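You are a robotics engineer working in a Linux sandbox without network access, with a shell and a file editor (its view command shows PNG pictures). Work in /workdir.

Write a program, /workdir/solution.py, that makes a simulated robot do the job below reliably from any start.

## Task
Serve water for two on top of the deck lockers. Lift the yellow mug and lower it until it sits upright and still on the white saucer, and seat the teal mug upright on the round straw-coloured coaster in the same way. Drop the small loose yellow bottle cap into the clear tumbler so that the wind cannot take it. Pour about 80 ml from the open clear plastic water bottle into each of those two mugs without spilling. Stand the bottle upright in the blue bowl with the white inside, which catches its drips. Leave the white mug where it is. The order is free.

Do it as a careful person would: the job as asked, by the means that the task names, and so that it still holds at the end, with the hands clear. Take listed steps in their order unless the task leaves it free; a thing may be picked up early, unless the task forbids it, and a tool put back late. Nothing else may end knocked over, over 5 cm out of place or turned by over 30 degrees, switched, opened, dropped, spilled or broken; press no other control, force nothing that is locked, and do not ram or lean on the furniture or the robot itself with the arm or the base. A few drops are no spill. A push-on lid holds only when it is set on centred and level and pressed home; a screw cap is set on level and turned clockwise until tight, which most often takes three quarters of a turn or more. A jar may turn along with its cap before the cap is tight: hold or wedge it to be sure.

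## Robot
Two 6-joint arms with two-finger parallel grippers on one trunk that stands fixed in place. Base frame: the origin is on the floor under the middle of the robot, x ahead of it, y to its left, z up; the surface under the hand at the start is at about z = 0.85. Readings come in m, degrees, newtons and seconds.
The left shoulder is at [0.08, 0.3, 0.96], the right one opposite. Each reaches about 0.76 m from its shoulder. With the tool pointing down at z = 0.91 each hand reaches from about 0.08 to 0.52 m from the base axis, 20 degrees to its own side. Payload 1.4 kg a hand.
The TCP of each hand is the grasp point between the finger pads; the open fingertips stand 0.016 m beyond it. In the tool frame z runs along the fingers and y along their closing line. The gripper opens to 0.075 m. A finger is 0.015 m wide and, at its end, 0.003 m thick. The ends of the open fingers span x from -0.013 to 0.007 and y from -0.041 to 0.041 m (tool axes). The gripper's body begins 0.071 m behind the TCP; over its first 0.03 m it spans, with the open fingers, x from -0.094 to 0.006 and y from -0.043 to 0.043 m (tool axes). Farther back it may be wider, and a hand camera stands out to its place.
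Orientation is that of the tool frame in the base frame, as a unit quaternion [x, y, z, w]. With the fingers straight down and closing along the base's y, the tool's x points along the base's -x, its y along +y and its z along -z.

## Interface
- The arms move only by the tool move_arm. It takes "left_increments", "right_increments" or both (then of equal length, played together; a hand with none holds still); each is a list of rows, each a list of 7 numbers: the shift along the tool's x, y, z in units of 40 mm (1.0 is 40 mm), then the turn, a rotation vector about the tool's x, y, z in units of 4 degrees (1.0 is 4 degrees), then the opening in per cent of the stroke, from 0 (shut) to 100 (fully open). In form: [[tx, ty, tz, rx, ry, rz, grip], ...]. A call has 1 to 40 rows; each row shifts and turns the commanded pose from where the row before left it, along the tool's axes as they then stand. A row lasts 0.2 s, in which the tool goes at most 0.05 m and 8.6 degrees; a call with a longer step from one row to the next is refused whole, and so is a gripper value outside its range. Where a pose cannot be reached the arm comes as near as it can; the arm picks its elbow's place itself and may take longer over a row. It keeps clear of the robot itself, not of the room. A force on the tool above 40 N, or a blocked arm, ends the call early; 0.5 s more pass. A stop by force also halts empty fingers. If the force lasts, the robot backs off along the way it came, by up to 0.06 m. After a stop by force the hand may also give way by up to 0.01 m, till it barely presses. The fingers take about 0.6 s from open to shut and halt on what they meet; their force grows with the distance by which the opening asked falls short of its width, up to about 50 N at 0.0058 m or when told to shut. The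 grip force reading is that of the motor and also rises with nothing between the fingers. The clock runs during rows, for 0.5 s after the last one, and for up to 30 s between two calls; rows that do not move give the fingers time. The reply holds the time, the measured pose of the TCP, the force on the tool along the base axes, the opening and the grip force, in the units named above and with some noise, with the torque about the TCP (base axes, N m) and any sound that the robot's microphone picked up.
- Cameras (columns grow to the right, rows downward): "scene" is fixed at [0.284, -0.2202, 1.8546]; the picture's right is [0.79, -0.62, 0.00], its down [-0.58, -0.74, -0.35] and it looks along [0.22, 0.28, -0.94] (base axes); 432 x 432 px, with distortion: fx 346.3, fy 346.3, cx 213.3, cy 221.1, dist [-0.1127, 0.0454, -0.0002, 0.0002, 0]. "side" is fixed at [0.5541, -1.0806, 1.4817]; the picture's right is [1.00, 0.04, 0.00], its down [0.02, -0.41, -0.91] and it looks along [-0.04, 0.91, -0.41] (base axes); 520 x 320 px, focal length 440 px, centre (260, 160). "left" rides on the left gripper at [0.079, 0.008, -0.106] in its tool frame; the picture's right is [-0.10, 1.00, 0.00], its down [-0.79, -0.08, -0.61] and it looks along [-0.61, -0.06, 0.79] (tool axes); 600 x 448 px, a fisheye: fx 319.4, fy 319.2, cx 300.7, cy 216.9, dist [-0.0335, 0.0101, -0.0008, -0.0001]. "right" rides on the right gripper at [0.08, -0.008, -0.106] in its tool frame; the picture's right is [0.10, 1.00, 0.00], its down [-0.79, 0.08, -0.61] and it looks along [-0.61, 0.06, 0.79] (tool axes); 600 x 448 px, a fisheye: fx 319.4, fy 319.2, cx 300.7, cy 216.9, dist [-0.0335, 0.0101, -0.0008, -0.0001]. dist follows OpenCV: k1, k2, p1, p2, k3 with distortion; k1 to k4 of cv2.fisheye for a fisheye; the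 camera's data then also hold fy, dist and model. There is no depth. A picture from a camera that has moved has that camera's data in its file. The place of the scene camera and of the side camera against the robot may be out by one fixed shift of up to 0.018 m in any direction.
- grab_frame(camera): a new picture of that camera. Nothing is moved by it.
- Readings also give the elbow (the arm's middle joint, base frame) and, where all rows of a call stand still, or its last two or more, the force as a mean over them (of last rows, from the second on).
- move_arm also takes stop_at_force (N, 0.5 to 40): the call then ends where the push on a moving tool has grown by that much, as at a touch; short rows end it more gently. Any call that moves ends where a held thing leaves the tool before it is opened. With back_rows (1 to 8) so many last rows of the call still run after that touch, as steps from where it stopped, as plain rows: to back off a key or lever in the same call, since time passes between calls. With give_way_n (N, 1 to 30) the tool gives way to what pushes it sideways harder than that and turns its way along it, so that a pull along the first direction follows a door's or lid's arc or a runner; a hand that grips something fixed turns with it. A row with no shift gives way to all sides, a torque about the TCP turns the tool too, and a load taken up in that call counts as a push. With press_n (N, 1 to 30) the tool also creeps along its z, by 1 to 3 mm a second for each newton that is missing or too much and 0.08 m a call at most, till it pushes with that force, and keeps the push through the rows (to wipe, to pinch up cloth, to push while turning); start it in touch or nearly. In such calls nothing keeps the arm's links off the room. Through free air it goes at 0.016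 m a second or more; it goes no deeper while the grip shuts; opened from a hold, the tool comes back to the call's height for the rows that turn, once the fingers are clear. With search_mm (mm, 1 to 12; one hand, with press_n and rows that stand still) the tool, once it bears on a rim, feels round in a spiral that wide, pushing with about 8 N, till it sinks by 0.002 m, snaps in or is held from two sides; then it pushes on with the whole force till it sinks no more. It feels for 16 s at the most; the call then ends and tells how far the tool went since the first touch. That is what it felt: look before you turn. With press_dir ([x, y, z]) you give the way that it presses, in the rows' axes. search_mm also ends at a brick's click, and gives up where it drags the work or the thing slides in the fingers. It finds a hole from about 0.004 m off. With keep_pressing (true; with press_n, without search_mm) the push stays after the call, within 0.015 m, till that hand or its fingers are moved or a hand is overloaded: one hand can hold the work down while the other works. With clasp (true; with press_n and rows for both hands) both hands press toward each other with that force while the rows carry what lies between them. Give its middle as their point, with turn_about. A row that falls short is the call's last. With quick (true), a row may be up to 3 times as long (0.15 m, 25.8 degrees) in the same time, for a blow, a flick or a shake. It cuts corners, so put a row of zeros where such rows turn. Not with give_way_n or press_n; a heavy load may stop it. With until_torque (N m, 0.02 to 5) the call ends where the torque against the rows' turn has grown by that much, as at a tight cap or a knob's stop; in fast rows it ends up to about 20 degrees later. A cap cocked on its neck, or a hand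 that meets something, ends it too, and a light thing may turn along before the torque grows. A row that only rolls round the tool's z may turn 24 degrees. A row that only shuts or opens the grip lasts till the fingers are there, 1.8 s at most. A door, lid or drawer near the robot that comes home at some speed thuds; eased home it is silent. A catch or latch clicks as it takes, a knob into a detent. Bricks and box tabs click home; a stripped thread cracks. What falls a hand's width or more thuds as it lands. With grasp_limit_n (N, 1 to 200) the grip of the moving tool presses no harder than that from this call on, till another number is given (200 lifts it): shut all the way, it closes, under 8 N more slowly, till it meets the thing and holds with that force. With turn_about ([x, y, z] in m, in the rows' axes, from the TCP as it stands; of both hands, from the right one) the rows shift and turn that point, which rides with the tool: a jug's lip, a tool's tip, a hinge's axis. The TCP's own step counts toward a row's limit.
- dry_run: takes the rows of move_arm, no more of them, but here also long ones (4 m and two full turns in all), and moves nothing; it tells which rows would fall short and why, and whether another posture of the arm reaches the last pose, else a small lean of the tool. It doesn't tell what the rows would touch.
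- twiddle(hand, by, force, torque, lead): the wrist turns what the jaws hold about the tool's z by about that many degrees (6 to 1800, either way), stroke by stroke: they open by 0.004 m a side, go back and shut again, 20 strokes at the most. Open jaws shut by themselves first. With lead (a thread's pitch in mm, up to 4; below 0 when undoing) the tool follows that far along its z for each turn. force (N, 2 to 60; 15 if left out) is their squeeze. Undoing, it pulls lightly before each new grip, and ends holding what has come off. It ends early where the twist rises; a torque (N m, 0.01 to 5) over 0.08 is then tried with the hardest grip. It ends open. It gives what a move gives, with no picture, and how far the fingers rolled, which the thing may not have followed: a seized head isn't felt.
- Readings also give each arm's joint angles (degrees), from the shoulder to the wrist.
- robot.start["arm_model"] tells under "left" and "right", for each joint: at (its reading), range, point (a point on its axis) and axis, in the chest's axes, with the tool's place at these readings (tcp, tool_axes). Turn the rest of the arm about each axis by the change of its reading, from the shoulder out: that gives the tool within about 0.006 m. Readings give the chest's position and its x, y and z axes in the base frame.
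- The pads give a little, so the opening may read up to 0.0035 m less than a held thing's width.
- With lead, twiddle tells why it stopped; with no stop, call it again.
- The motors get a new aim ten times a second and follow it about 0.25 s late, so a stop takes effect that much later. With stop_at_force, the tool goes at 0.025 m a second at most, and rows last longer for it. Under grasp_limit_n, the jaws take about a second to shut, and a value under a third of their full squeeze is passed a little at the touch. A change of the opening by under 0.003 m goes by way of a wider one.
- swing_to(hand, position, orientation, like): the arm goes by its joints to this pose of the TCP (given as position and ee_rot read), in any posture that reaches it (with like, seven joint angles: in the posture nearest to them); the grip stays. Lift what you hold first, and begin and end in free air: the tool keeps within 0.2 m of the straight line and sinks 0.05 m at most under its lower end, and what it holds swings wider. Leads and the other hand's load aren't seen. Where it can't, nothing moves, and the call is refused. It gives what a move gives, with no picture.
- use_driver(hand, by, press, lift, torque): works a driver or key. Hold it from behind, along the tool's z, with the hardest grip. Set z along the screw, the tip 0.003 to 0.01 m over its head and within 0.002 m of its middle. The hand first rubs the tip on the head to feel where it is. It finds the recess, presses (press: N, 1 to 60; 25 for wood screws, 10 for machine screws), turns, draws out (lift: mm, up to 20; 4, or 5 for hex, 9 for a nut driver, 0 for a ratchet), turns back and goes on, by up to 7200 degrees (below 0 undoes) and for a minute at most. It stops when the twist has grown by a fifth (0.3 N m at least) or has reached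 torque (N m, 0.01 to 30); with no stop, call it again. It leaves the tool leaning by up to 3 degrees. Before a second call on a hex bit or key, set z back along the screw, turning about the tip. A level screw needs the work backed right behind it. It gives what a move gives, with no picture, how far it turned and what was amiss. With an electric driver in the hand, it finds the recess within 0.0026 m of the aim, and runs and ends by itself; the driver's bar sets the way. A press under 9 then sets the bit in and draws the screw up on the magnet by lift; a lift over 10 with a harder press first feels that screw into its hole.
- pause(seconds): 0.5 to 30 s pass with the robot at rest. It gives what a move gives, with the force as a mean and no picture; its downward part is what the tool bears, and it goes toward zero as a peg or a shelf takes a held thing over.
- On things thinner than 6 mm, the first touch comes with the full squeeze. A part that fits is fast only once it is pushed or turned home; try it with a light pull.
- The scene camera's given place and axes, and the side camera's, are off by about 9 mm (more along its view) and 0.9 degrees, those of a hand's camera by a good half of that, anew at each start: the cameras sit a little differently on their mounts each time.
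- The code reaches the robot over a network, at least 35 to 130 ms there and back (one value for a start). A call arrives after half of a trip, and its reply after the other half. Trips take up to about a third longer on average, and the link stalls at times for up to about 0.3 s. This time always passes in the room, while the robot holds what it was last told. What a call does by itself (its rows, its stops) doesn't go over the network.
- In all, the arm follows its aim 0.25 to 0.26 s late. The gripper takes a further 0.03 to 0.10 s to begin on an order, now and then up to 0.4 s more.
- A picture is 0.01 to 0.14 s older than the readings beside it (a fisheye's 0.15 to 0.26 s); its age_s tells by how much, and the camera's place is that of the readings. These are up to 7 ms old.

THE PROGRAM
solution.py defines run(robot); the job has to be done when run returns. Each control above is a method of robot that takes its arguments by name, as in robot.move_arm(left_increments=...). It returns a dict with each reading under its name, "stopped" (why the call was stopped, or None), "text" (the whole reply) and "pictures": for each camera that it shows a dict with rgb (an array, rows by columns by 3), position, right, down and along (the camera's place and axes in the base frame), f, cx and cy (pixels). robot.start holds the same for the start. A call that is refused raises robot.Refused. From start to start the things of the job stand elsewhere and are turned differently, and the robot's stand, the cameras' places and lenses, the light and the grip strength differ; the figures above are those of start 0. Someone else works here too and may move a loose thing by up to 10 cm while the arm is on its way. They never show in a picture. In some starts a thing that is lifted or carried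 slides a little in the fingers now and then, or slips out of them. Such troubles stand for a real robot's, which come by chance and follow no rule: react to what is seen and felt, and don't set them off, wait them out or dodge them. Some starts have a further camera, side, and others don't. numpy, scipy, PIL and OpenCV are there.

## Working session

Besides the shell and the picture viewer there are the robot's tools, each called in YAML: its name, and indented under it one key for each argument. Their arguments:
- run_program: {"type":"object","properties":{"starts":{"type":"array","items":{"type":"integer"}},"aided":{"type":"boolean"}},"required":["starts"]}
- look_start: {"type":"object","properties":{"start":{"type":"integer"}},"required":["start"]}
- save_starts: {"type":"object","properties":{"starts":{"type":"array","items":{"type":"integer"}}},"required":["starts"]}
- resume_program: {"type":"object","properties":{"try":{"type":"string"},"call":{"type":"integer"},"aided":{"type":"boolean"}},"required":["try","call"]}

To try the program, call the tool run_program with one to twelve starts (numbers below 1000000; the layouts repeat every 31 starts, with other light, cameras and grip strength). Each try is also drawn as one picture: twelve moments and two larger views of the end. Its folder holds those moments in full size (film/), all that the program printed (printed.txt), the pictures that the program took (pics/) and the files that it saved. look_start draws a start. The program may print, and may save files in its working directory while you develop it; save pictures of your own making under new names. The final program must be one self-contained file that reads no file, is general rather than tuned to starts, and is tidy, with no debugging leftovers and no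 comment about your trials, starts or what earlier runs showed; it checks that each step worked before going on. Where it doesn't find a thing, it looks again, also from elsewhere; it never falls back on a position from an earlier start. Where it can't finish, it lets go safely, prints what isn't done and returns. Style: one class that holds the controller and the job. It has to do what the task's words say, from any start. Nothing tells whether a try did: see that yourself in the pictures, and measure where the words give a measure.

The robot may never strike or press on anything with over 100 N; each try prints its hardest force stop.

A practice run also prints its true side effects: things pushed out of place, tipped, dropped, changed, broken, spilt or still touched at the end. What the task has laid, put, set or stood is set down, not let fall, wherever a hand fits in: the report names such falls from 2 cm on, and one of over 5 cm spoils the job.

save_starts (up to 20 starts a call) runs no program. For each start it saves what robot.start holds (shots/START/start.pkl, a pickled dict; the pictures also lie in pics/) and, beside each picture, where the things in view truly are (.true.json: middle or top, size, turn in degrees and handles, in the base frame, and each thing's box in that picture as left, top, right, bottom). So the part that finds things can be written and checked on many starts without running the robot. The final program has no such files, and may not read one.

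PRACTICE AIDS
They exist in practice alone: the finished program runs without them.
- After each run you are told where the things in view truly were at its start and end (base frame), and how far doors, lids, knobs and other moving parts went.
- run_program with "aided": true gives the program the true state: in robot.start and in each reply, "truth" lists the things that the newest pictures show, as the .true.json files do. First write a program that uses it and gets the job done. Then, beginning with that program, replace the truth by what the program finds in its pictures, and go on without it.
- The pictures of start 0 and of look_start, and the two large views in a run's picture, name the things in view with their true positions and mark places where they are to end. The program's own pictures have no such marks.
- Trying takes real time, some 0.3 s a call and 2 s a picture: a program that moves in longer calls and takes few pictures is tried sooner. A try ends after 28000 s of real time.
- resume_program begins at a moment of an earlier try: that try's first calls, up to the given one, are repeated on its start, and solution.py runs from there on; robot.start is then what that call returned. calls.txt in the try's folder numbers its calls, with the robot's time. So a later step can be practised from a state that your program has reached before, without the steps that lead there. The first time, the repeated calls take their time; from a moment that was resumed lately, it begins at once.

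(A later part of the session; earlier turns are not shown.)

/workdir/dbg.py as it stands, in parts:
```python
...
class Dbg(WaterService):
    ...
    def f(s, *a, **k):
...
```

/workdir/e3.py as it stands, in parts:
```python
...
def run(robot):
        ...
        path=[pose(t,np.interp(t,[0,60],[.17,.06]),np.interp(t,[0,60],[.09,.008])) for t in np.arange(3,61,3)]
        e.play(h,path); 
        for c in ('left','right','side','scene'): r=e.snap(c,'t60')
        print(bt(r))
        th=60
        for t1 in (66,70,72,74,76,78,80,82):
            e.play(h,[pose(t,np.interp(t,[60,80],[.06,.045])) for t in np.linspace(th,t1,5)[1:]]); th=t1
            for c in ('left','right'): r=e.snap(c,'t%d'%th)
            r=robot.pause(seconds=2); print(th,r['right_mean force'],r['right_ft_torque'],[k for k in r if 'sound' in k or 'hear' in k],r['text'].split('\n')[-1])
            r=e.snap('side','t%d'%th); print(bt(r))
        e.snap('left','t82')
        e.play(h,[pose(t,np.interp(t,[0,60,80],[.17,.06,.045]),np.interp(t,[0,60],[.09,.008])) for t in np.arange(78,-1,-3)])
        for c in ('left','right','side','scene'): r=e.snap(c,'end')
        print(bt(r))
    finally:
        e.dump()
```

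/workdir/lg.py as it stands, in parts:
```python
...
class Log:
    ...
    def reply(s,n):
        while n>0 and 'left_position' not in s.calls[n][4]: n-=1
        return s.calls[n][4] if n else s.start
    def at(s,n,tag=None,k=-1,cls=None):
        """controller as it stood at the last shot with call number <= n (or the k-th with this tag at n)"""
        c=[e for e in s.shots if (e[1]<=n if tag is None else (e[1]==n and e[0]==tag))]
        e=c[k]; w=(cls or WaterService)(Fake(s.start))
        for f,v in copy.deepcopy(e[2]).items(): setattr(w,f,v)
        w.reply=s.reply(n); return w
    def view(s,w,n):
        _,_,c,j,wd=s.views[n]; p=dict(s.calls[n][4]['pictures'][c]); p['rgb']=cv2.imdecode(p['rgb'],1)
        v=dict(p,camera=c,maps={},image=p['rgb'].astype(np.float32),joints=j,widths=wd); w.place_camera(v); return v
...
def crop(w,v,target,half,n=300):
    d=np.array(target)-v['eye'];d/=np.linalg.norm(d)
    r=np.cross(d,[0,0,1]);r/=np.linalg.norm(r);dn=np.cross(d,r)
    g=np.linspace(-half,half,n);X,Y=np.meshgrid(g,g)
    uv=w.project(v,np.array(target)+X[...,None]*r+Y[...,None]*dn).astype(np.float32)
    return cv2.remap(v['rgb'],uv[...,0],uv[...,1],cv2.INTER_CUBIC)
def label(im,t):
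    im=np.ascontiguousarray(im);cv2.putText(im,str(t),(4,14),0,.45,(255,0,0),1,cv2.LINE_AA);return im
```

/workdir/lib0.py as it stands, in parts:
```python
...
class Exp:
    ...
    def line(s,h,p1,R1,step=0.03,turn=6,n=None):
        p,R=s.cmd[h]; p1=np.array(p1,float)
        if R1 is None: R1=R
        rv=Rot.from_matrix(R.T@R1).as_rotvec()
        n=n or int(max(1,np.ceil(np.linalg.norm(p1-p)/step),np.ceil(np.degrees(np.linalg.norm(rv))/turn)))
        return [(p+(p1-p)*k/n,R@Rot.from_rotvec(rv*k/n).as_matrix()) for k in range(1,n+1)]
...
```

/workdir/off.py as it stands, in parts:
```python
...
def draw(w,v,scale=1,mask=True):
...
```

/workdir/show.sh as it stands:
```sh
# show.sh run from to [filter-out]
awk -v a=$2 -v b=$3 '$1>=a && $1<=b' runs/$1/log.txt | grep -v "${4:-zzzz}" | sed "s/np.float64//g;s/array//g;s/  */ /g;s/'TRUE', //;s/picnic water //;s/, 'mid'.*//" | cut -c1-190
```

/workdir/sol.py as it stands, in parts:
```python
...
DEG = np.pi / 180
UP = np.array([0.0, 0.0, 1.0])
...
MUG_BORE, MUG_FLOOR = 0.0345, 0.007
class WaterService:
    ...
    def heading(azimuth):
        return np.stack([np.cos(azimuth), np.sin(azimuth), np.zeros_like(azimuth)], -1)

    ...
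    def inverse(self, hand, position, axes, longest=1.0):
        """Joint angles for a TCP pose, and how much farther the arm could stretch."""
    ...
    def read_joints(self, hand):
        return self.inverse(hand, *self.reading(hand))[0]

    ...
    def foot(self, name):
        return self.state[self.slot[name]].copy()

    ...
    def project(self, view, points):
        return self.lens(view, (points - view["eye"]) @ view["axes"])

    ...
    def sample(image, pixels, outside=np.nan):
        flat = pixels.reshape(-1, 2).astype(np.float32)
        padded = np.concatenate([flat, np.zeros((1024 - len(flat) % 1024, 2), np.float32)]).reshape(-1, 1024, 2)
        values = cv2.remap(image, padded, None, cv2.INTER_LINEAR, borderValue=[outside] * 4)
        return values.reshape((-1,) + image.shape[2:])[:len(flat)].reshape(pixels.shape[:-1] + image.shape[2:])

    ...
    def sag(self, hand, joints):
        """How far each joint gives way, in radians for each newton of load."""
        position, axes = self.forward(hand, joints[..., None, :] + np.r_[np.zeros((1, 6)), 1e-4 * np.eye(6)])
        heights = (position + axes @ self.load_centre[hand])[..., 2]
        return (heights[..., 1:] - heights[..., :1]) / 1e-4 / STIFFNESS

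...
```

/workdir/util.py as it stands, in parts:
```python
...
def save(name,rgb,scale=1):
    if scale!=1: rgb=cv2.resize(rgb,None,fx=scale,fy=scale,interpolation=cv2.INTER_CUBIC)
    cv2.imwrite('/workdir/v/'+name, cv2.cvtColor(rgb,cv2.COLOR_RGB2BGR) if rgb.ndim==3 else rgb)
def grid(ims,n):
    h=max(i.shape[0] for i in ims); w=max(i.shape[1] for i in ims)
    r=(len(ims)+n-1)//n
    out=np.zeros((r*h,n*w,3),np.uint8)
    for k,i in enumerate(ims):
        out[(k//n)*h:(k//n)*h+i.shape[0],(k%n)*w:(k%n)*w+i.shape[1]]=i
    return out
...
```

```bash
cd /workdir && cat > t.py <<'E'
from lg import *
L=Log('009_start0')
ims=[]
for n in [271,277,281,285,287,289,291,297,303,311,321,326]:
    w=L.at(n,'measure'); v=L.view(w,n)
    ims.append(label(crop(w,v,w.foot('teal mug')+0.07*UP,0.05,300),n))
save('a',grid(ims,4))
E
OMP_NUM_THREADS=1 python t.py; cat util.py | head -40; bash show.sh 009_start0 326 420 'settle\|travel\|  look' | head -90
```

```text
import pickle, json, numpy as np, cv2, os
def load(i):
    s=pickle.load(open(f'/workdir/shots/{i}/start.pkl','rb'))
    return s
def truth(i,cam='scene'):
    return json.load(open(f'/workdir/shots/{i}/pics/000_{cam}.true.json'))['things']
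def save(name,rgb,scale=1):
    if scale!=1: rgb=cv2.resize(rgb,None,fx=scale,fy=scale,interpolation=cv2.INTER_CUBIC)
    cv2.imwrite('/workdir/v/'+name, cv2.cvtColor(rgb,cv2.COLOR_RGB2BGR) if rgb.ndim==3 else rgb)
def grid(ims,n):
    h=max(i.shape[0] for i in ims); w=max(i.shape[1] for i in ims)
    r=(len(ims)+n-1)//n
    out=np.zeros((r*h,n*w,3),np.uint8)
    for k,i in enumerate(ims):
        out[(k//n)*h:(k//n)*h+i.shape[0],(k%n)*w:(k%n)*w+i.shape[1]]=i
    return out
def project(c,P):
    P=np.asarray(P,float)-c['position']
    x,y,z=P@c['right'],P@c['down'],P@c['along']
    fx,fy=c['f'],c.get('fy',c['f'])
    if c.get('model')=='fisheye':
        r=np.hypot(x,y)+1e-12;t=np.arctan2(r,z);k=c['dist'];t2=t*t
        s=t*(1+t2*(k[0]+t2*(k[1]+t2*(k[2]+t2*k[3]))))/r
        u,v=x*s,y*s
    else:
        u,v=x/z,y/z
        if 'dist' in c:
            k1,k2,p1,p2,k3=c['dist'];r2=u*u+v*v;s=1+r2*(k1+r2*(k2+r2*k3))
            u,v=u*s+2*p1*u*v+p2*(r2+2*u*u),v*s+p1*(r2+2*v*v)+2*p2*u*v
    return np.stack([c['cx']+fx*u,c['cy']+fy*v],-1)
RINGS={'mug':[(0.039,0.088),(0.039,0)],'woven coaster':[(0.047,0.005)],'lid':[(.016,.013),(.016,0)],'deck tumbler':[(.04,.092),(.033,0)],'saucer':[(.075,.02)],'picnic water bottle':[(.032,0),(.032,.13),(.013,.213)],'bowl':[(.068,.059)]}
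def overlay(c,things,scale=1):
    im=cv2.resize(c['rgb'],None,fx=scale,fy=scale,interpolation=cv2.INTER_CUBIC)
    a=np.linspace(0,2*np.pi,60)
    for t in things:
        for r,z in RINGS.get(t['name'],[]):
            P=np.c_[t['centre'][0]+r*np.cos(a),t['centre'][1]+r*np.sin(a),np.full(60,.85+z)]
            cv2.polylines(im,[np.round(((project(c,P)+.5)*scale-.5)*16).astype(np.int32)],True,(255,0,0),1,cv2.LINE_AA,4)
    return im
def virt(c,target,half,n=400):
326 422.9 load bottle foot [ 539. -218.4 95.7] tilt [25.7 45. ] inhand [84.6 0.1 18.9] [-55.6 -0.3 -13.7] W 4.7 w 58.4 ('bottle', [0.578, -0.129, 0.992], 'tilt', 64, [0.906, 1.078]
326 422.9 measure teal mug 86.8 tilt 64.8 [64]
327 428.4 fill yellow mug
327 428.4 pick bottle [ 676.4 -214.8 859.9]
327 428.4 plan_pour yellow mug [553. 57.1 850. ] . 0.01
327 428.4 -> [([39. , 92.2, 2.3]), ([ 569. , 114.5, 1002.5, -70. , 33.7, -129.1]), '.']
331 437.7 load bottle foot [570.9 -79.4 56.5] tilt [-6.7 -4.7] inhand [82.5 0. 20.3] [-55.2 -0.3 -15.4] W 3.8 w 58.4 ('bottle', [0.551, -0.085, 1.006], 'tilt', 6, [0.897, 1.115]
338 450.6 load bottle foot [557. -60.4 40.3] tilt [0.5 1.4] inhand [85.1 -0.2 18.3] [-55.5 -0.2 -14.2] W 3.8 w 58.4 ('bottle', [0.55, -0.054, 0.995], 'tilt', 2, [0.888, 1.103]
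344 460.9 load bottle foot [ 561.7 -153.1 67.3] tilt [-1.9 52.1] inhand [85.3 -0.2 18.4] [-55.5 -0.1 -14. ] W 3.8 w 58.4 ('bottle', [0.55, -0.054, 0.961], 'tilt', 66, [0.878, 1.045]
348 464.8 load bottle foot [ 561.6 -153.4 65.3] tilt [-2.1 52.1] inhand [85. 0.3 18.9] [-55.5 -0.2 -14.1] W 3.8 w 58.4 ('bottle', [0.55, -0.054, 0.96], 'tilt', 66, [0.876, 1.043]
351 469.7 trickle yellow mug [ 681.5 1608.9 39.7]
354 473.2 measure yellow mug 26.8 tilt 93.0 [93]
356 474.4 measure yellow mug 22.7 tilt 93.2 [93]
358 475.6 measure yellow mug 42.2 tilt 93.4 [93]
360 476.8 measure yellow mug 36.0 tilt 93.5 [93]
362 478.0 measure yellow mug 37.4 tilt 93.9 [94]
364 479.2 measure yellow mug 40.4 tilt 94.6 [94]
366 480.4 measure yellow mug 47.7 tilt 95.3 [95]
368 481.7 measure yellow mug 60.2 tilt 96.1 [96]
370 482.9 measure yellow mug 63.2 tilt 96.1 [96]
372 484.1 measure yellow mug 70.0 tilt 96.3 [96]
374 485.2 measure yellow mug 69.6 tilt 96.3 [96]
376 486.4 measure yellow mug 75.8 tilt 96.7 [96]
379 490.1 load bottle foot [ 561.2 -157.5 68.7] tilt [-2.4 52.9] inhand [86.4 0.1 19.9] [-55.6 -0.1 -14. ] W 3.8 w 58.2 ('bottle', [0.548, -0.051, 0.962], 'tilt', 68, [0.881, 1.044]
379 490.1 measure yellow mug 80.2 tilt 67.7 [68]
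380 495.8 seat bottle
380 495.8 plan_placing right [ 675.7 -215.8 859.9]
380 495.8 -> [(0.13588983960704362), (0.03006729434430599)]
380 495.8 pick bottle [ 675.7 -215.8 859.9] None
380 495.8 place right .
380 495.8 plan_placing right [ 675.7 -215.8 859.9]
380 495.8 -> [(0.13588983960704362), (0.03006729434430599)]
380 495.8 plan_placing right [ 675.7 -215.8 859.9]
380 495.8 -> [(0.13588983960704362), (0.03006729434430599)]
381 497.9 plan_placing right [ 675.7 -215.8 859.9]
381 497.9 -> [(0.13588983960704362), (0.03006729434430599)]
384 501.6 load bottle foot [ 608. -151.2 113.4] tilt [-6. -1.] inhand [85.4 -0.8 18.8] [-55.5 0.5 -14.2] W 3.0 w 58.2 ('bottle', [0.589, -0.148, 1.069], 'tilt', 5, [0.959, 1.179]
384 501.6 plan_placing right [ 675.6 -215.2 859.9]
384 501.6 -> [(0.13688430808723823), (0.028807058930397034)]
389 506.2 refit_load bottle . 0.6911418174257214
389 506.2 load bottle foot [ 684.5 -208.4 118.3] tilt [-4.2 -1.1] inhand [85. -0.3 18.3] [-55.6 0.2 -13.8] W 3.0 w 58.2 ('bottle', [0.669, -0.207, 1.075], 'tilt', 4, [0.966, 1.184]
389 506.2 plan_placing right [ 676.2 -214.7 859.9]
389 506.2 -> [(0.13760904440987703), (0.02858002483844757)]
393 512.5 load bottle foot [ 690.3 -209.5 123.8] tilt [-5.8 -0.9] inhand [84.9 -0.6 19.4] [-55.5 0.3 -14.1] W 3.0 w 58.2 ('bottle', [0.671, -0.208, 1.08], 'tilt', 6, [0.97, 1.19]
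393 512.5 plan_placing right [ 676.3 -214.6 859.9]
393 512.5 -> [(0.13772145788979057), (0.028623834252357483)]
397 517.4 load bottle foot [ 691.5 -210.3 125.7] tilt [-6. -0.9] inhand [84.9 -0.6 19.6] [-55.6 0.3 -13.9] W 3.0 w 58.2 ('bottle', [0.672, -0.208, 1.082], 'tilt', 6, [0.972, 1.192]
397 517.4 plan_placing right [ 676.4 -214.5 859.9]
397 517.4 -> [(0.1378038490610999), (0.028671756386756897)]
401 522.4 load bottle foot [ 691.8 -211. 125.3] tilt [-6. -0.7] inhand [84.8 -0.8 19.7] [-55.6 0.3 -14. ] W 3.0 w 58.2 ('bottle', [0.672, -0.209, 1.082], 'tilt', 6, [0.972, 1.192]
401 522.4 plan_placing right [ 676.4 -214.5 859.9]
401 522.4 -> [(0.13780151991928852), (0.02860136330127716)]
402 527.4 !! RuntimeError('the right hand does not come to rest')
402 527.4 !! RuntimeError('the right hand does not come to rest')
402 527.4 recover
403 533.8 survey
408 538.5 load bottle foot [ 687.4 -211. 119.8] tilt [-4.5 -0.7] inhand [84.9 -0.7 18.9] [-55.6 0.2 -13.8] W 3.0 w 58.2 ('bottle', [0.671, -0.209, 1.077], 'tilt', 5, [0.968, 1.187]
408 538.5 things bow [ 676.2 -214.3] sau [697.1 222.8] coa [639.2 -36.6] whi [ 708.1 -339.6] tum [450.7 222. ] tea [643.3 -37.7] yel [551.9 55.2]
408 538.5 seat bottle
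408 538.5 plan_placing right [ 676.2 -214.3 859.9]
408 538.5 -> [(0.13818900296732922), (0.028599813580513)]
408 538.5 pick bottle [ 676.2 -214.3 859.9] None
408 538.5 place right .
408 538.5 plan_placing right [ 676.2 -214.3 859.9]
408 538.5 -> [(0.13818900296732922), (0.028599813580513)]
408 538.5 plan_placing right [ 676.2 -214.3 859.9]
408 538.5 -> [(0.13818900296732922), (0.028599813580513)]
409 547.9 plan_placing right [ 676.2 -214.3 859.9]
409 547.9 -> [(0.13818900296732922), (0.028599813580513)]
411 547.9 load bottle foot [ 687.9 -211.3 120.2] tilt [-4.8 -0.8] inhand [84.7 -0.6 19.3] [-55.6 0.1 -14. ] W 3.0 w 58.2 ('bottle', [0.671, -0.21, 1.077], 'tilt', 5, [0.968, 1.186]
411 547.9 plan_placing right [ 676.2 -214.3 859.9]
411 547.9 -> [(0.13826704640892815), (0.02854342758655548)]
415 551.7 load bottle foot [ 690.1 -211.2 122.3] tilt [-5.4 -0.8] inhand [84.6 -0.5 19.7] [-55.5 -0. -14.1] W 3.0 w 58.2 ('bottle', [0.672, -0.21, 1.079], 'tilt', 5, [0.969, 1.188]
415 551.7 plan_placing right [ 676.3 -214.4 859.9]
415 551.7 -> [(0.13803030991640283), (0.028556838631629944)]
419 556.4 load bottle foot [ 690.6 -211.3 123.5] tilt [-5.7 -0.9] inhand [84.6 -0.2 19.5] [-55.5 -0.2 -14.3] W 3.0 w 58.2 ('bottle', [0.672, -0.21, 1.08], 'tilt', 5, [0.97, 1.19]
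419 556.4 plan_placing right [ 676.5 -214.3 859.9]
419 556.4 -> [(0.13806012282582555), (0.02837701141834259)]Traceback (most recent call last):
  File "/workdir/t.py", line 7, in <module>
    save('a',grid(ims,4))
    ~~~~^^^^^^^^^^^^^^^^^
  File "/workdir/util.py", line 9, in save
    cv2.imwrite('/workdir/v/'+name, cv2.cvtColor(rgb,cv2.COLOR_RGB2BGR) if rgb.ndim==3 else rgb)
    ~~~~~~~~~~~^^^^^^^^^^^^^^^^^^^^^^^^^^^^^^^^^^^^^^^^^^^^^^^^^^^^^^^^^^^^^^^^^^^^^^^^^^^^^^^^^
cv2.error: OpenCV(4.12.0) /io/opencv/modules/imgcodecs/src/loadsave.cpp:1051: error: (-2:Unspecified error) could not find a writer for the specified extension in function 'imwrite_'
```

```bash
cd /workdir && sed -i "s/save('a',/save('a.png',/" t.py && OMP_NUM_THREADS=1 python t.py
```

```text
(no output)
```

View /workdir/v/a.png

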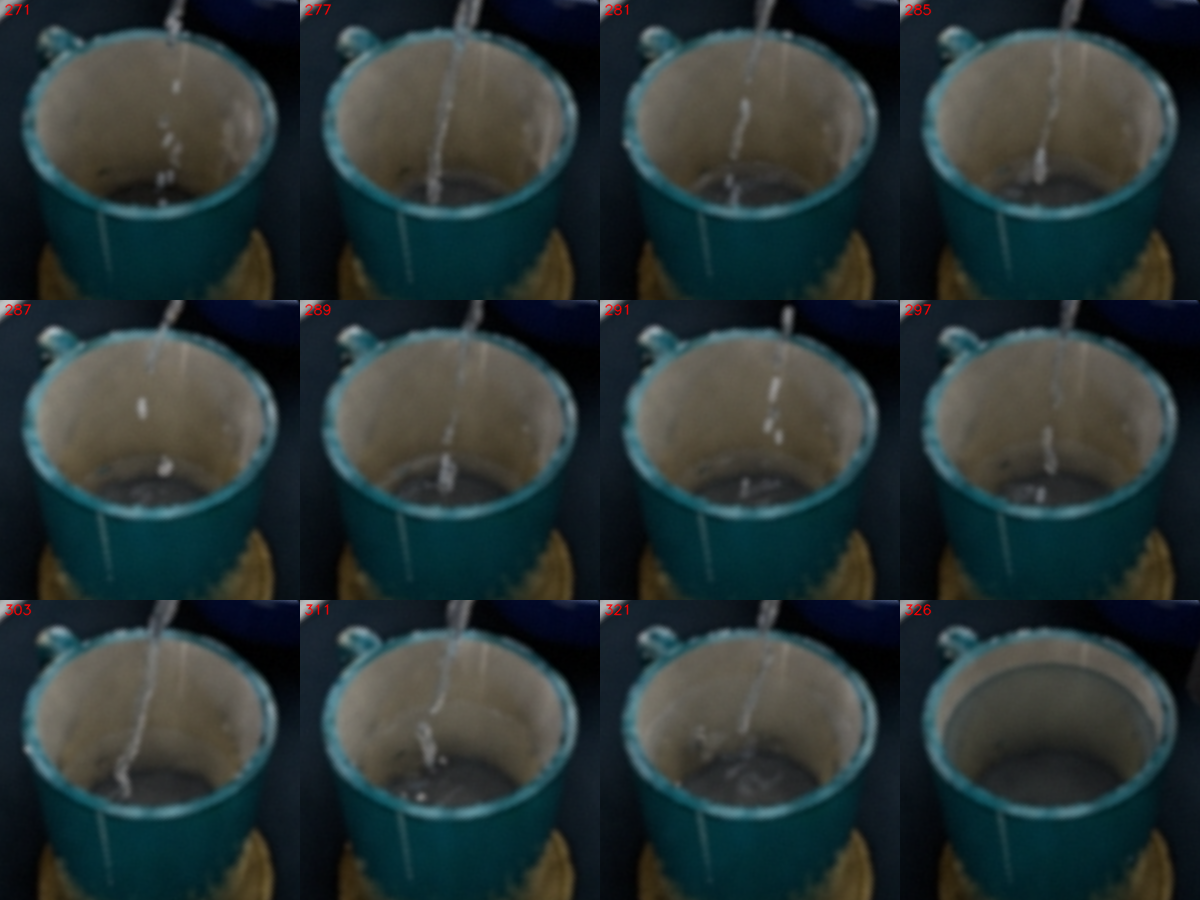

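```bash
cd /workdir && for r in 009_start0 009_start1 009_start12 009_start24 008_start0 008_start1 008_start2 008_start17; do echo $r; grep -a 'measure\|trickle' runs/$r/log.txt | awk '{ if ($3=="trickle") printf "\n  %s:", $4; else printf " %s:%.0f@%.0f", $1,$6,$8}' | cut -c1-700; echo; done
```

```text
009_start0

  teal: 251:0@69 253:0@70 255:0@71 257:0@72 259:0@73 261:0@74 263:0@75 265:0@76 267:0@78 269:0@78 271:0@79 273:6@80 275:15@81 277:28@82 279:42@82 281:48@82 283:58@83 285:66@83 287:14@83 289:72@83 291:20@83 293:21@84 295:28@85 297:23@85 299:31@85 301:44@86 303:36@87 305:42@87 307:48@88 309:47@89 311:63@89 313:58@90 315:62@90 317:65@91 319:60@91 321:74@92 323:79@94 326:87@65
  yellow: 354:27@93 356:23@93 358:42@93 360:36@94 362:37@94 364:40@95 366:48@95 368:60@96 370:63@96 372:70@96 374:70@96 376:76@97 379:80@68

009_start1

  teal: 123:0@71 125:0@72 127:0@73 129:2@74 131:0@75 133:0@76 135:0@77 137:0@78 139:0@79 141:0@80 143:17@81 145:28@82 147:37@82 149:48@83 151:57@83 153:64@83 155:67@83 157:72@83 159:77@83 162:77@67
  yellow: 187:1@80 189:6@81 191:4@82 193:0@83 195:4@84 197:0@86 199:22@87 201:38@87 203:50@87 205:56@87 207:56@87 209:72@88 212:71@67
  yellow: 215:71@84 217:71@86 219:71@87 221:78@88 224:76@67

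009_start12

  teal: 261:0@70 263:0@72 265:0@73 267:0@74 269:0@74 271:0@75 273:0@76 275:0@78 277:0@78 279:0@79 281:2@81 283:16@82 285:25@82 287:40@83 289:53@84 291:20@84 293:29@84 295:26@85 297:28@86 299:35@86 301:37@87 303:44@88 305:46@88 307:56@89 309:51@90 311:59@90 313:61@91 315:70@92 317:66@92 319:72@93 321:70@93 323:82@94 328:90@66
  yellow: 352:9@90 354:4@91 356:6@92 358:6@92 360:8@93 362:16@93 364:18@94 366:25@95 368:34@95 370:43@96 372:48@96 374:60@97 376:67@97 378:70@97 380:74@97 382:76@98 384:83@98 387:85@67

009_start24
 71:0@0 71:0@0 71:0@0

008_start0

  teal: 188:0@67 190:0@68 192:0@69 194:0@69 196:0@70 198:0@71 200:0@72 202:0@73 204:0@74 206:0@76 208:0@76 210:0@78 212:0@79 214:0@80 216:4@80 218:18@82 220:35@82 222:52@83 224:55@83 226:67@83 229:70@67
  teal:

008_start1

008_start2

  teal: 169:0@67 171:0@68 176:0@69 181:2@70 186:4@71 191:4@72 196:6@73 201:9@74 206:13@75 211:15@75 216:17@76 221:18@77 226:19@77 231:23@78

008_start17
```

```bash
cd /workdir && cat > t.py <<'E'
from lg import *
ims=[]
for r,ns in [('009_start0',[(326,'teal'),(379,'yellow'),(376,'yellow')]),('009_start1',[(123,'teal'),(162,'teal'),(187,'yellow'),(212,'yellow'),(224,'yellow')]),('009_start12',[(328,'teal'),(387,'yellow'),(384,'yellow')]),('008_start0',[(229,'teal')])]:
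  L=Log(r)
  for n,m in ns:
    w=L.at(n,'measure'); v=L.view(w,n)
    ims.append(label(crop(w,v,w.foot(m+' mug')+0.07*UP,0.05,300),'%s %d'%(r,n)))
save('a.png',grid(ims,4))
E
OMP_NUM_THREADS=1 python t.py
```

```text
(no output)
```

View /workdir/v/a.png

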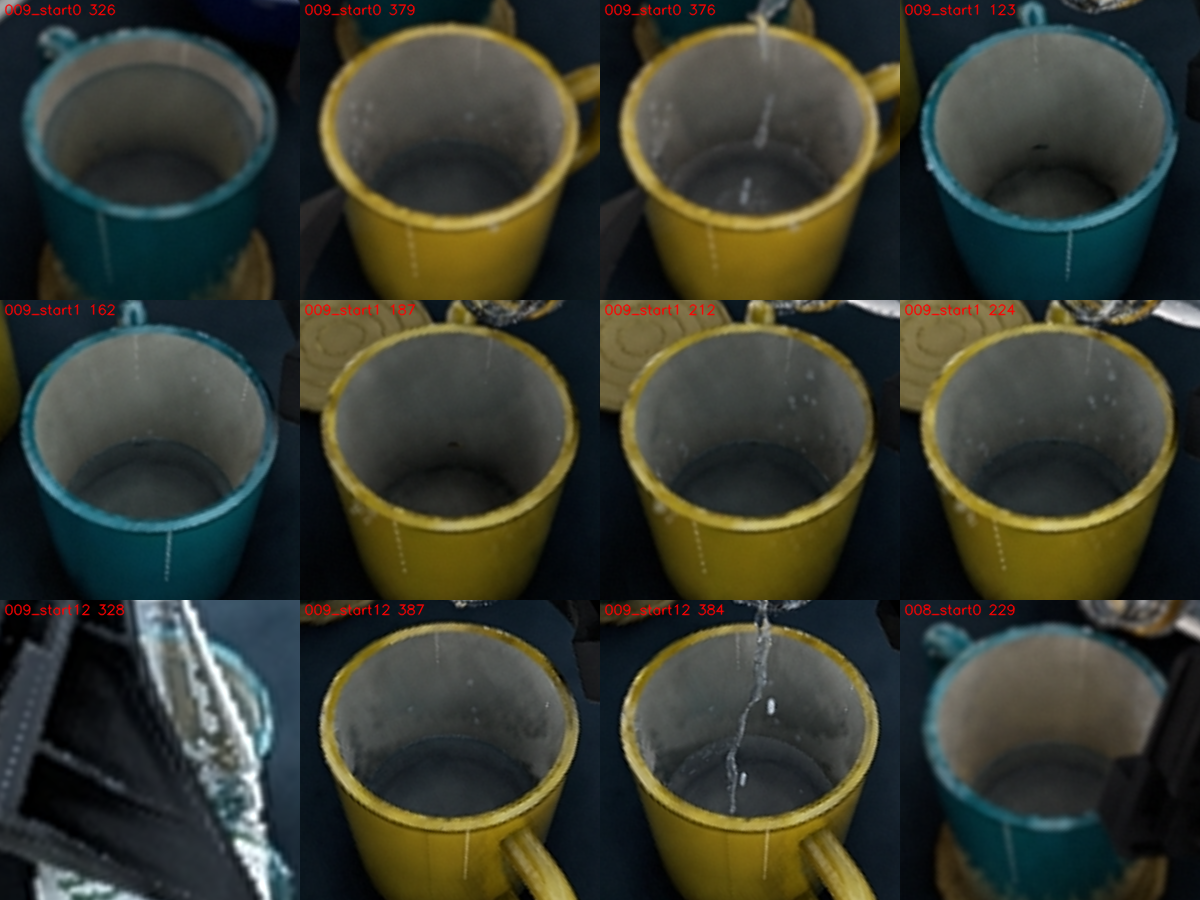

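```bash
cd /workdir && cat > t.py <<'E'
from lg import *
import matplotlib
E
python -c "import matplotlib" ; cat > t.py <<'E'
from lg import *
ims=[]
def prof(w,v,name):
    foot, heights = w.foot(name), np.arange(-0.002, 0.084, 0.0005)
    away = np.arctan2(*(foot - v["eye"])[1::-1]) + np.linspace(-50, 50, 41) * DEG
    points = foot + MUG_BORE * w.heading(away)[:, None] + heights[:, None] * UP
    rays = v["eye"] - points
    cr = points + rays * (0.088 - heights[:, None]) / rays[..., 2:] - foot
    col = w.sample(cv2.GaussianBlur(v["image"], (0, 0), 0.6), w.project(v, points), 0) + 4
    shows = np.hypot(cr[..., 0], cr[..., 1]) < MUG_BORE - 0.002
    return heights,col,shows
for r,ns in [('009_start0',[(326,'teal'),(379,'yellow'),(251,'teal')]),('009_start1',[(123,'teal'),(162,'teal'),(187,'yellow'),(212,'yellow'),(224,'yellow')]),('009_start12',[(261,'teal'),(387,'yellow'),(352,'yellow')]),('008_start0',[(229,'teal')])]:
  L=Log(r)
  for n,m in ns:
    w=L.at(n,'measure'); v=L.view(w,n)
    h,col,sh=prof(w,v,m+' mug')
    im=np.full((len(h)*2,300,3),255,np.uint8)
    im[:,:82]=cv2.resize(np.clip(col*sh[...,None]*1.7,0,255).astype(np.uint8).transpose(1,0,2)[::-1],(82,len(h)*2))
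    lum=np.log(col.mean(-1)); bl=np.log(col[...,2]/col[...,0])
    k=6
    for f,c,s in((lum,(0,0,0),-400),(bl,(0,0,255),800),(np.log(col[...,0]),(255,0,0),-400)):
        st=np.median(np.where(sh[:,:-k],f[:,:-k]-f[:,k:],0),0)
        P=np.c_[130+s*st,(len(h)-1-np.arange(len(st))-k/2)*2]
        cv2.polylines(im,[P.astype(np.int32)],False,c,1)
    cv2.line(im,(130,0),(130,999),(200,200,200))
    for z in range(0,81,10): cv2.putText(im,str(z),(84,int((len(h)-1-(z+2)*2)*2)+4),0,.35,(0,128,0))
    ims.append(label(im,'                    %s %d'%(r[4:],n)))
save('a.png',grid(ims,4))
L=Log('009_start12')
ims=[]
for n in (261,323,328):
    w=L.at(n,'measure'); v=L.view(w,n); ims.append(label(v['rgb'].copy(),n)); print(n,w.foot('teal mug'),np.degrees(v['joints']['left']),np.degrees(v['joints']['right']))
save('b.png',cv2.resize(grid(ims,3),None,fx=.7,fy=.7))
E
OMP_NUM_THREADS=1 python t.py; bash show.sh 009_start12 321 335 | head -20
```

```text
261 [ 0.7 -0.1  0.9] [ -19.2   48.8   50.4   26.4  -11.2 -107. ] [ 14.2  49.8  67.4  -5.3   0.5 -74.6]
323 [ 0.7 -0.1  0.9] [ -19.1   49.3   49.6   26.8  -11.4 -107. ] [ 16.7  46.8  69.3 -13.6  -9.9 -95.7]
328 [ 0.7 -0.1  0.9] [ -19.1   49.3   49.6   26.8  -11.4 -107. ] [ 14.2  46.8  67.5  -8.    2.5 -72.4]
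321 504.1 measure teal mug 70.4 tilt 93.1 [92]
323 505.5 measure teal mug 82.3 tilt 94.0 [93]
328 509.3 refit_load bottle . 0.6442464561162032
328 509.3 look left coa82 tea67 yel71 bot-19
328 509.3 look scene bow80 sau99 whi98 tum99 tea52 yel60 bot73
328 509.3 look side bow97 sau99 yel81 bot72
328 509.3 load bottle foot [ 770.9 -244. 110.4] tilt [-22.9 47.2] inhand [87.8 2.6 24.4] [-54.6 -0.9 -17.3] W 3.8 w 58.0 ('bottle', [0.73, -0.155, 1.006], 'tilt', 67, [0.925, 1.088]
328 509.3 measure teal mug 89.9 tilt 66.4 [67]
329 517.8 fill yellow mug
329 517.8 pick bottle [ 540.6 -238. 859.9]
329 517.8 plan_pour yellow mug [545.8 70.4 850. ] . 0.01
329 517.8 -> [([27.2, 93.5, 2. ]), ([ 591.7, 138. , 1033.4, -70.7, 27.2, -121.3]), '.']
329 517.8 travel left [ 222.3 548.2 1103.8 59.8 56.2 7.7]
330 524.2 travel right [556. -40.9 976.2 27.2 17.5 -0.9]
334 527.3 refit_load bottle . 0.7530734738763774
334 527.3 look scene sau99 coa83 whi98 tum99 tea54 yel58 bot48
334 527.3 look right yel85 bot38
334 527.3 look side bow97 sau99 coa80 tum52 tea67 yel81 bot76
334 527.3 load bottle foot [ 618.1 -131.8 65.5] tilt [-3.4 1.1] inhand [91.1 1.2 21.9] [-54.9 0.3 -16.4] W 2.9 w 57.9 ('bottle', [0.613, -0.128, 1.022], 'tilt', 4, [0.913, 1.13]
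334 527.3 travel right [558.1 -39.2 978.6 27.2 16.6 0.3]Traceback (most recent call last):
  File "<string>", line 1, in <module>
    import matplotlib
ModuleNotFoundError: No module named 'matplotlib'
```

View /workdir/v/a.png

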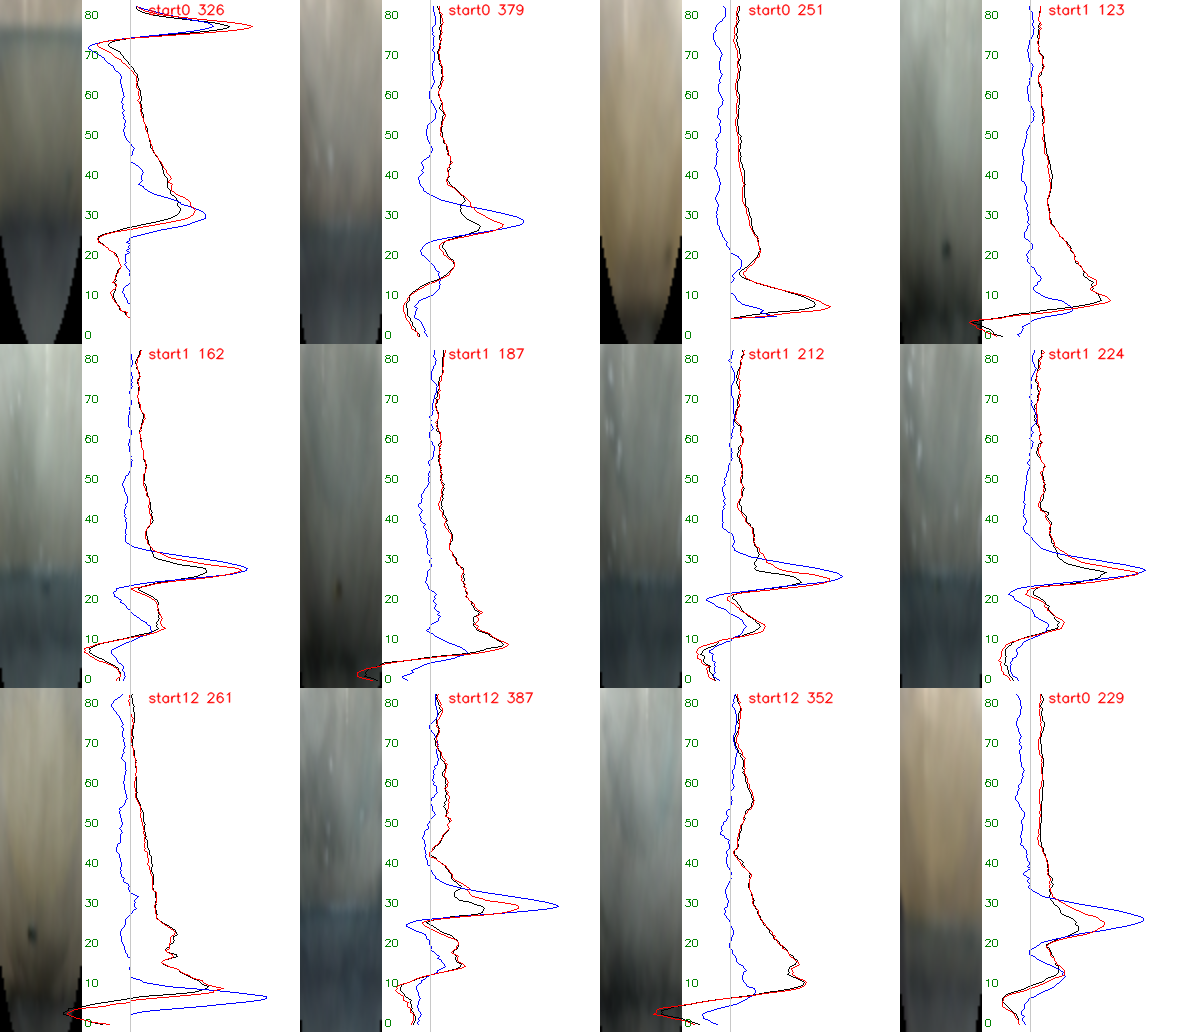

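View /workdir/v/b.png

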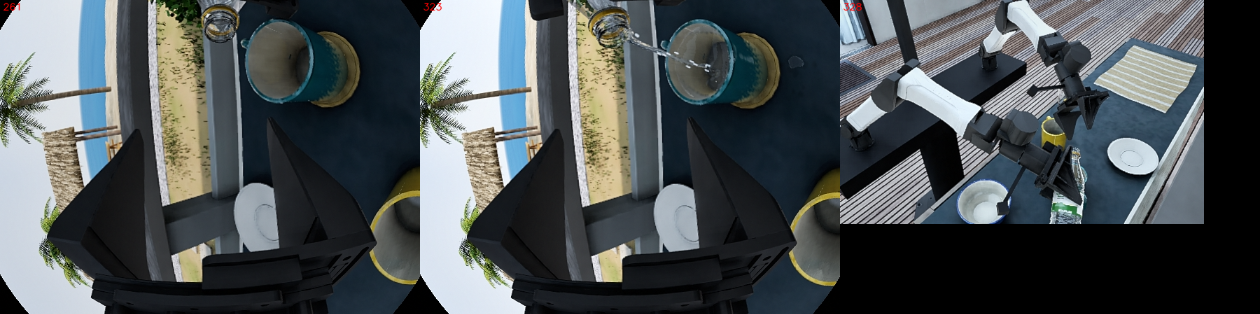

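```bash
cd /workdir && bash show.sh 009_start0 381 402 'plan_pl\|  -> ' | head -40; cat > t.py <<'E'
from lg import *
L=Log('009_start0')
for n in (389,393,397,401):
    w=L.at(n); print(n,np.degrees(w.wanted['right']),np.degrees(w.read_joints('right')),np.degrees(w.trim['right']),np.degrees(w.inverse('right',*w.command['right'])[0]),L.reply(n)['right_wrist_force'],L.reply(n)['right_ft_torque'])
print(np.degrees(w.sag('right',w.wanted['right'])))
E
OMP_NUM_THREADS=1 python t.py
```

```text
381 497.9 travel right [ 677.5 -215.5 1024.7 7.8 14.2 -0.1]
384 501.6 look right tea55 bot43
384 501.6 look scene bow88 whi96 tum99 tea52 yel62 bot60
384 501.6 load bottle foot [ 608. -151.2 113.4] tilt [-6. -1.] inhand [85.4 -0.8 18.8] [-55.5 0.5 -14.2] W 3.0 w 58.2 ('bottle', [0.589, -0.148, 1.069], 'tilt', 5, [0.959, 1.179]
384 501.6 travel right [ 678.5 -214.7 1023.4 7.8 14.3 0.5]
389 506.2 refit_load bottle . 0.6911418174257214
389 506.2 look right bot36
389 506.2 look scene coa76 whi96 tum99 tea59 yel64 bot44
389 506.2 look left bow91 whi61 tea74 yel91 bot41
389 506.2 look side bow92 whi76 tea84 yel86 bot81
389 506.2 load bottle foot [ 684.5 -208.4 118.3] tilt [-4.2 -1.1] inhand [85. -0.3 18.3] [-55.6 0.2 -13.8] W 3.0 w 58.2 ('bottle', [0.669, -0.207, 1.075], 'tilt', 4, [0.966, 1.184]
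389 506.2 travel right [ 678.8 -214.3 1022.9 7.9 13.9 0.2]
393 512.5 look right bot43
393 512.5 look scene coa76 whi96 tum99 tea59 yel63 bot47
393 512.5 look left bow91 whi70 tea72 yel90 bot51
393 512.5 load bottle foot [ 690.3 -209.5 123.8] tilt [-5.8 -0.9] inhand [84.9 -0.6 19.4] [-55.5 0.3 -14.1] W 3.0 w 58.2 ('bottle', [0.671, -0.208, 1.08], 'tilt', 6, [0.97, 1.19]
393 512.5 travel right [ 678.2 -214.2 1023.1 7.9 14.2 0.3]
397 517.4 look right bot41
397 517.4 look scene coa76 whi96 tum99 tea59 yel64 bot52
397 517.4 look left bow90 whi73 tea72 yel92 bot66
397 517.4 load bottle foot [ 691.5 -210.3 125.7] tilt [-6. -0.9] inhand [84.9 -0.6 19.6] [-55.6 0.3 -13.9] W 3.0 w 58.2 ('bottle', [0.672, -0.208, 1.082], 'tilt', 6, [0.972, 1.192]
397 517.4 travel right [ 678. -214.2 1023.1 7.9 14.1 0.3]
401 522.4 look right bot48
401 522.4 look scene coa76 whi96 tum99 tea59 yel63 bot54
401 522.4 look left bow90 whi72 tea72 yel90 bot65
401 522.4 load bottle foot [ 691.8 -211. 125.3] tilt [-6. -0.7] inhand [84.8 -0.8 19.7] [-55.6 0.3 -14. ] W 3.0 w 58.2 ('bottle', [0.672, -0.209, 1.082], 'tilt', 6, [0.972, 1.192]
401 522.4 travel right [ 678. -214. 1023. 7.9 14.2 0.3]
402 527.4 !! RuntimeError('the right hand does not come to rest')
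402 527.4 !! RuntimeError('the right hand does not come to rest')
402 527.4 recover
402 527.4 travel left [ 240.4 551.2 1099.5 53.9 57.8 -4.7]
389 [  8.1  31.2  86.1 -11.2   0.3  -0.3] [  8.4  29.5  85.7 -14.1   0.3  -0.3] [0. 0. 0. 0. 0. 0.] [  8.1  29.9  85.1 -15.    0.3  -0.4] [-10.8, -1.4, -2.9] [-0.01, -0.15, 0.03]
393 [  8.1  31.2  86.5 -12.4   0.2  -0.8] [  8.3  29.6  85.4 -15.1   0.3  -0.6] [0. 0. 0. 0. 0. 0.] [  8.1  29.9  85.5 -16.1   0.2  -0.8] [-3.7, -0.8, 0.0] [0.03, -0.06, -0.03]
397 [  8.1  31.1  86.4 -11.8   0.2  -0.6] [  8.2  29.5  85.3 -15.3   0.4  -0.7] [0. 0. 0. 0. 0. 0.] [  8.1  29.8  85.4 -15.5   0.2  -0.6] [-0.1, 0.4, 1.3] [-0.01, -0.05, -0.04]
401 [  8.1  31.   86.6 -12.    0.2  -0.6] [  8.2  29.6  85.2 -15.2   0.2  -0.8] [0. 0. 0. 0. 0. 0.] [  8.1  29.7  85.6 -15.8   0.2  -0.6] [0.9, 0.8, 0.5] [-0.01, -0.07, -0.01]
[ 0.  -0.4 -0.3 -1.2 -0.  -0. ]
```

```bash
cd /workdir && for s in 1 12 24; do echo == $s; cat runs/009_start$s/printed.txt; done
```

```text
== 1
347 s: the bottle is not over its place
400 s: the bottle is not over its place
487 s: there is no way to set the teal mug down there
566 s: there is no way to set the teal mug down there
642 s: there is no way to set the teal mug down there
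647 s: the left arm has no free way
659 s: the left arm has no free way
670 s: the left arm has no free way
LIMIT
== 12
109 s: there is no way to set the teal mug down there
352 s: the teal mug has moved
407 s: the teal mug has moved
643 s: the bottle is not over its place
701 s: the bottle is not over its place
LIMIT
== 24
120 s: the left arm stopped: stopped in row 2 (left hand): the force on the tool passed its limit at 40 N (the readings are from after the stop); the commanded pose is now the measured one
197 s: there is no way to set the teal mug down there
267 s: there is no way to set the teal mug down there
273 s: there is no place to fill the yellow mug
299 s: there is no place to fill the yellow mug
326 s: there is no place to fill the yellow mug
354 s: the teal mug was not found
367 s: the teal mug was not found
380 s: the teal mug was not found
429 s: the bottle does not reach the yellow mug
429 s: the bottle does not reach the yellow mug
429 s: the bottle does not reach the yellow mug
532 s: there is no way to set the yellow mug down there
661 s: something is in the way of the yellow mug
688 s: the left arm has no free way
715 s: the left arm has no free way
LIMIT
```

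```bash
cd /workdir && bash show.sh 009_start1 226 262 'plan_pl\|  -> \[' | cut -c1-170 | head -70
```

```text
226 322.8 travel right [ 498.8 -295.1 1025. 0.7 13.1 1.4]
229 325.9 look right coa46 yel74 bot57
229 325.9 look scene sau99 tea53 coa91 whi92 tum99 yel57 bot79
229 325.9 load bottle foot [ 566.7 -219.1 80. ] tilt [ 0.1 -0.9] inhand [87.1 -1.4 14.5] [-55.8 1.2 -13.1] W 2.5 w 59.2 ('bottle', [0.56, -0.213, 1.037], 'tilt', 1, [0.93
229 325.9 travel right [ 497.6 -295.5 1024.1 0.7 13.2 1.3]
233 330.8 look right coa74 yel75 bot66
233 330.8 look scene bow92 sau99 tea54 coa91 whi92 tum99 yel60 bot38
233 330.8 look left bow97 whi84 bot54
233 330.8 load bottle foot [ 495.9 -294.1 87.4] tilt [-0.6 -1.3] inhand [86.1 -0.5 14.2] [-55.7 0.2 -13.4] W 2.5 w 59.2 ('bottle', [0.489, -0.289, 1.044], 'tilt', 1, [0.9
234 335.3 settle right [ 2. -0.8 -1.7] -> [ 2. -0.8 -1.7] 0 trim [0. 0. 0. 0. 0. 0.]
236 338.9 settle right [ 0.8 -0.4 3. ] -> [ 0.1 -0.1 -0.1] 1 trim [-0. 0.2 0.2 -0.2 0.3 -0.4]
240 338.9 refit_load bottle . 0.34192170683121836
240 338.9 look right yel64 bot41
240 338.9 look scene bow91 sau99 tea55 coa91 whi92 tum99 yel62 bot35
240 338.9 look left bow97 whi84 bot27
240 338.9 look side bow91 sau99 tea49 coa91 whi49 tum98 yel72 bot42
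240 338.9 load bottle foot [ 484.7 -305.5 17. ] tilt [ 4.7 -0.6] inhand [94. -6. 9.4] [-56.6 -1.5 -8.9] W 2.5 w 59.2 ('bottle', [0.486, -0.289, 0.979], 'tilt', 1, [0.873,
240 338.9 lift right 2.5495776517030495
243 347.3 look right coa74 yel76 bot35
243 347.3 load bottle foot [ 481. -303.1 75.1] tilt [ 6. -1.1] inhand [94.1 -6.3 9.4] [-56.6 -1.4 -8.9] W 2.3 w 59.2 ('bottle', [0.484, -0.289, 1.038], 'tilt', 2, [0.93, 
243 347.3 !! RuntimeError('the bottle is not over its place')
243 347.3 !! RuntimeError('the bottle is not over its place')
243 347.3 recover
243 347.3 travel left [ 242.3 541.5 1097.7 55.6 60.3 -1.2]
244 355.3 survey
246 355.3 travel left [ 363.3 242.3 1118.5 -9.5 66.2 -1.2]
251 360.0 locate teal mug False [519.2 3.5 850.1] [519.2 3.5 850.1]
251 360.0 locate white mug False [ 735. -427.2 850. ] [ 735. -427.2 850. ]
251 360.0 look left bow-19 sau0 tea-2 whi6 tum12 yel-10 bot45
251 360.0 look right coa70 yel73 bot9
251 360.0 look scene bow91 sau99 tea57 coa91 whi92 tum99 yel62 bot30
251 360.0 look side bow90 sau99 tea55 coa90 whi49 tum98 yel73 bot12
251 360.0 load bottle foot [ 486.2 -299.8 73.6] tilt [ 2.1 -1.7] inhand [94.9 -5. 14.6] [-55.9 -1.7 -12.7] W 2.3 w 59.2 ('bottle', [0.485, -0.289, 1.04], 'tilt', 1, [0.93
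251 360.0 things bow [ 491.6 -294.9] sau [708.8 86.6] tea [519.2 3.5] coa [744.7 -94.2] whi [ 735. -427.2] tum [514.3 145.2] yel [635.7 -35.1]
251 360.0 seat bottle
251 360.0 pick bottle [ 491.6 -294.9 860. ] None
251 360.0 place right .
251 360.0 travel left [ 484.2 -176.4 1112.8 -76.6 29.2 71.6]
252 373.6 travel right [ 498.2 -286.8 1031.5 0.7 12.8 -1.8]
255 373.6 refit_load bottle . 0.3659865136580034
255 373.6 look right coa72 yel73 bot18
255 373.6 look scene bow90 sau99 tea56 coa91 whi92 tum99 yel61 bot49
255 373.6 look side bow89 sau99 tea53 coa90 whi49 tum98 yel74 bot13
255 373.6 load bottle foot [ 488.6 -298.7 75.3] tilt [ 0.8 -2.5] inhand [94.5 -3.7 16.3] [-55.5 -2.5 -13.9] W 2.3 w 59.2 ('bottle', [0.485, -0.289, 1.041], 'tilt', 1, [0.
255 373.6 travel right [ 498.4 -286.9 1031.4 0.7 14. -2.6]
260 379.7 refit_load bottle . 0.33010193055675874
260 379.7 look right coa57 yel63 bot18
260 379.7 look scene bow90 sau99 tea55 coa91 whi92 tum99 yel61 bot21
260 379.7 look left bow98 bot28
260 379.7 look side bow90 sau99 tea53 coa90 whi49 tum98 yel74 bot13
260 379.7 load bottle foot [ 485.6 -296.1 78.5] tilt [ 1.6 -0.9] inhand [93.1 -2.8 15.2] [-55.5 -3.2 -13.7] W 2.3 w 59.2 ('bottle', [0.484, -0.283, 1.041], 'tilt', 3, [0.
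```

```bash
cd /workdir && cat off.py | head -40; cat > t.py <<'E'
from lg import *
L=Log('009_start1')
ims=[]
for tag in ('before','after'):
  w=L.at(236 if tag=='before' else 240,tag)
  for n in (237,238,239,240):
    v=L.view(w,n); c=np.array([.49,-.293,.96])
    v2=dict(v,rgb=draw(w,v,['bottle'],1)) if tag=='after' else v
    ims.append(label(crop(w,v2,c,0.13,300),'%s %d'%(tag,n)))
save('a.png',grid(ims,4))
E
OMP_NUM_THREADS=1 python t.py
```

```text
import pickle,numpy as np,cv2,json,time
from sol import *
import sol
from util import save,grid,truth,load
np.set_printoptions(precision=1,suppress=True,linewidth=200)
def named(T):
    o={};y={}
    ms=sorted([t for t in T if t['name']=='mug'],key=lambda t:-t['centre'][1])
    for t in T:
        n={'woven coaster':'coaster','lid':'cap','deck tumbler':'tumbler','saucer':'saucer','picnic water bottle':'bottle','bowl':'bowl'}.get(t['name'])
        c=np.array([*t['centre'][:2],t['foot_top_z'][0]]) if 'foot_top_z' in t else None
        if t['name']=='mug':
            n='yellow mug' if c[1]>.17 else 'teal mug' if c[1]>-.22 else 'white mug';c[:2]-=.0195*np.array([np.cos(np.radians(t['yaw'])),np.sin(np.radians(t['yaw']))]);y[n]=np.radians(t['yaw'])
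        if n:o[n]=c
    return o,y
def layout(i):
    T={}
    for c in('scene','side','left','right'):
        for t in truth(i%31,c): T[t['name'],tuple(t['centre'])]=t
    return named(list(T.values()))
class Fake:
    def __init__(s,start): s.start=start;s.next=None
    def grab_frame(s,camera): return s.next
def replay(run):
    L=pickle.load(open(f'/workdir/runs/{run}/log.pkl','rb'))
    w=WaterService(Fake(L[0][2]))
    def gen():
        for t,cm,r in L[1:]:
            if 'left_position' in r: w.reply=r
            for c in r.get('pictures',{}):
                w.robot.next=r; yield t,w.snap(c)
    return w,gen()
def draw(w,v,scale=1,mask=True):
    im=v['rgb'].copy()
    if mask:
        k=w.known;w.known=[];h=w.held;w.held={'left':None,'right':None};m=w.free_mask(v);w.known=k;w.held=h;im[m<.5]=im[m<.5]*.7+[60,0,60]
    im=cv2.resize(im,None,fx=scale,fy=scale,interpolation=cv2.INTER_CUBIC)
    for n in w.known+w.loads():
        f,A=w.thing_frame(n,v['joints']);m=w.free_mask(v,n,f)
        for P,T,N,s,c,sg in w.outline(n,v['eye']-f,A):Traceback (most recent call last):
  File "/workdir/t.py", line 8, in <module>
    v2=dict(v,rgb=draw(w,v,['bottle'],1)) if tag=='after' else v
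                  ~~~~^^^^^^^^^^^^^^^^^^
  File "/workdir/off.py", line 37, in draw
    im=cv2.resize(im,None,fx=scale,fy=scale,interpolation=cv2.INTER_CUBIC)
cv2.error: OpenCV(4.12.0) :-1: error: (-5:Bad argument) in function 'resize'
> Overload resolution failed:
>  - Argument 'fx' can not be treated as a double
>  - Argument 'fx' can not be treated as a double
```

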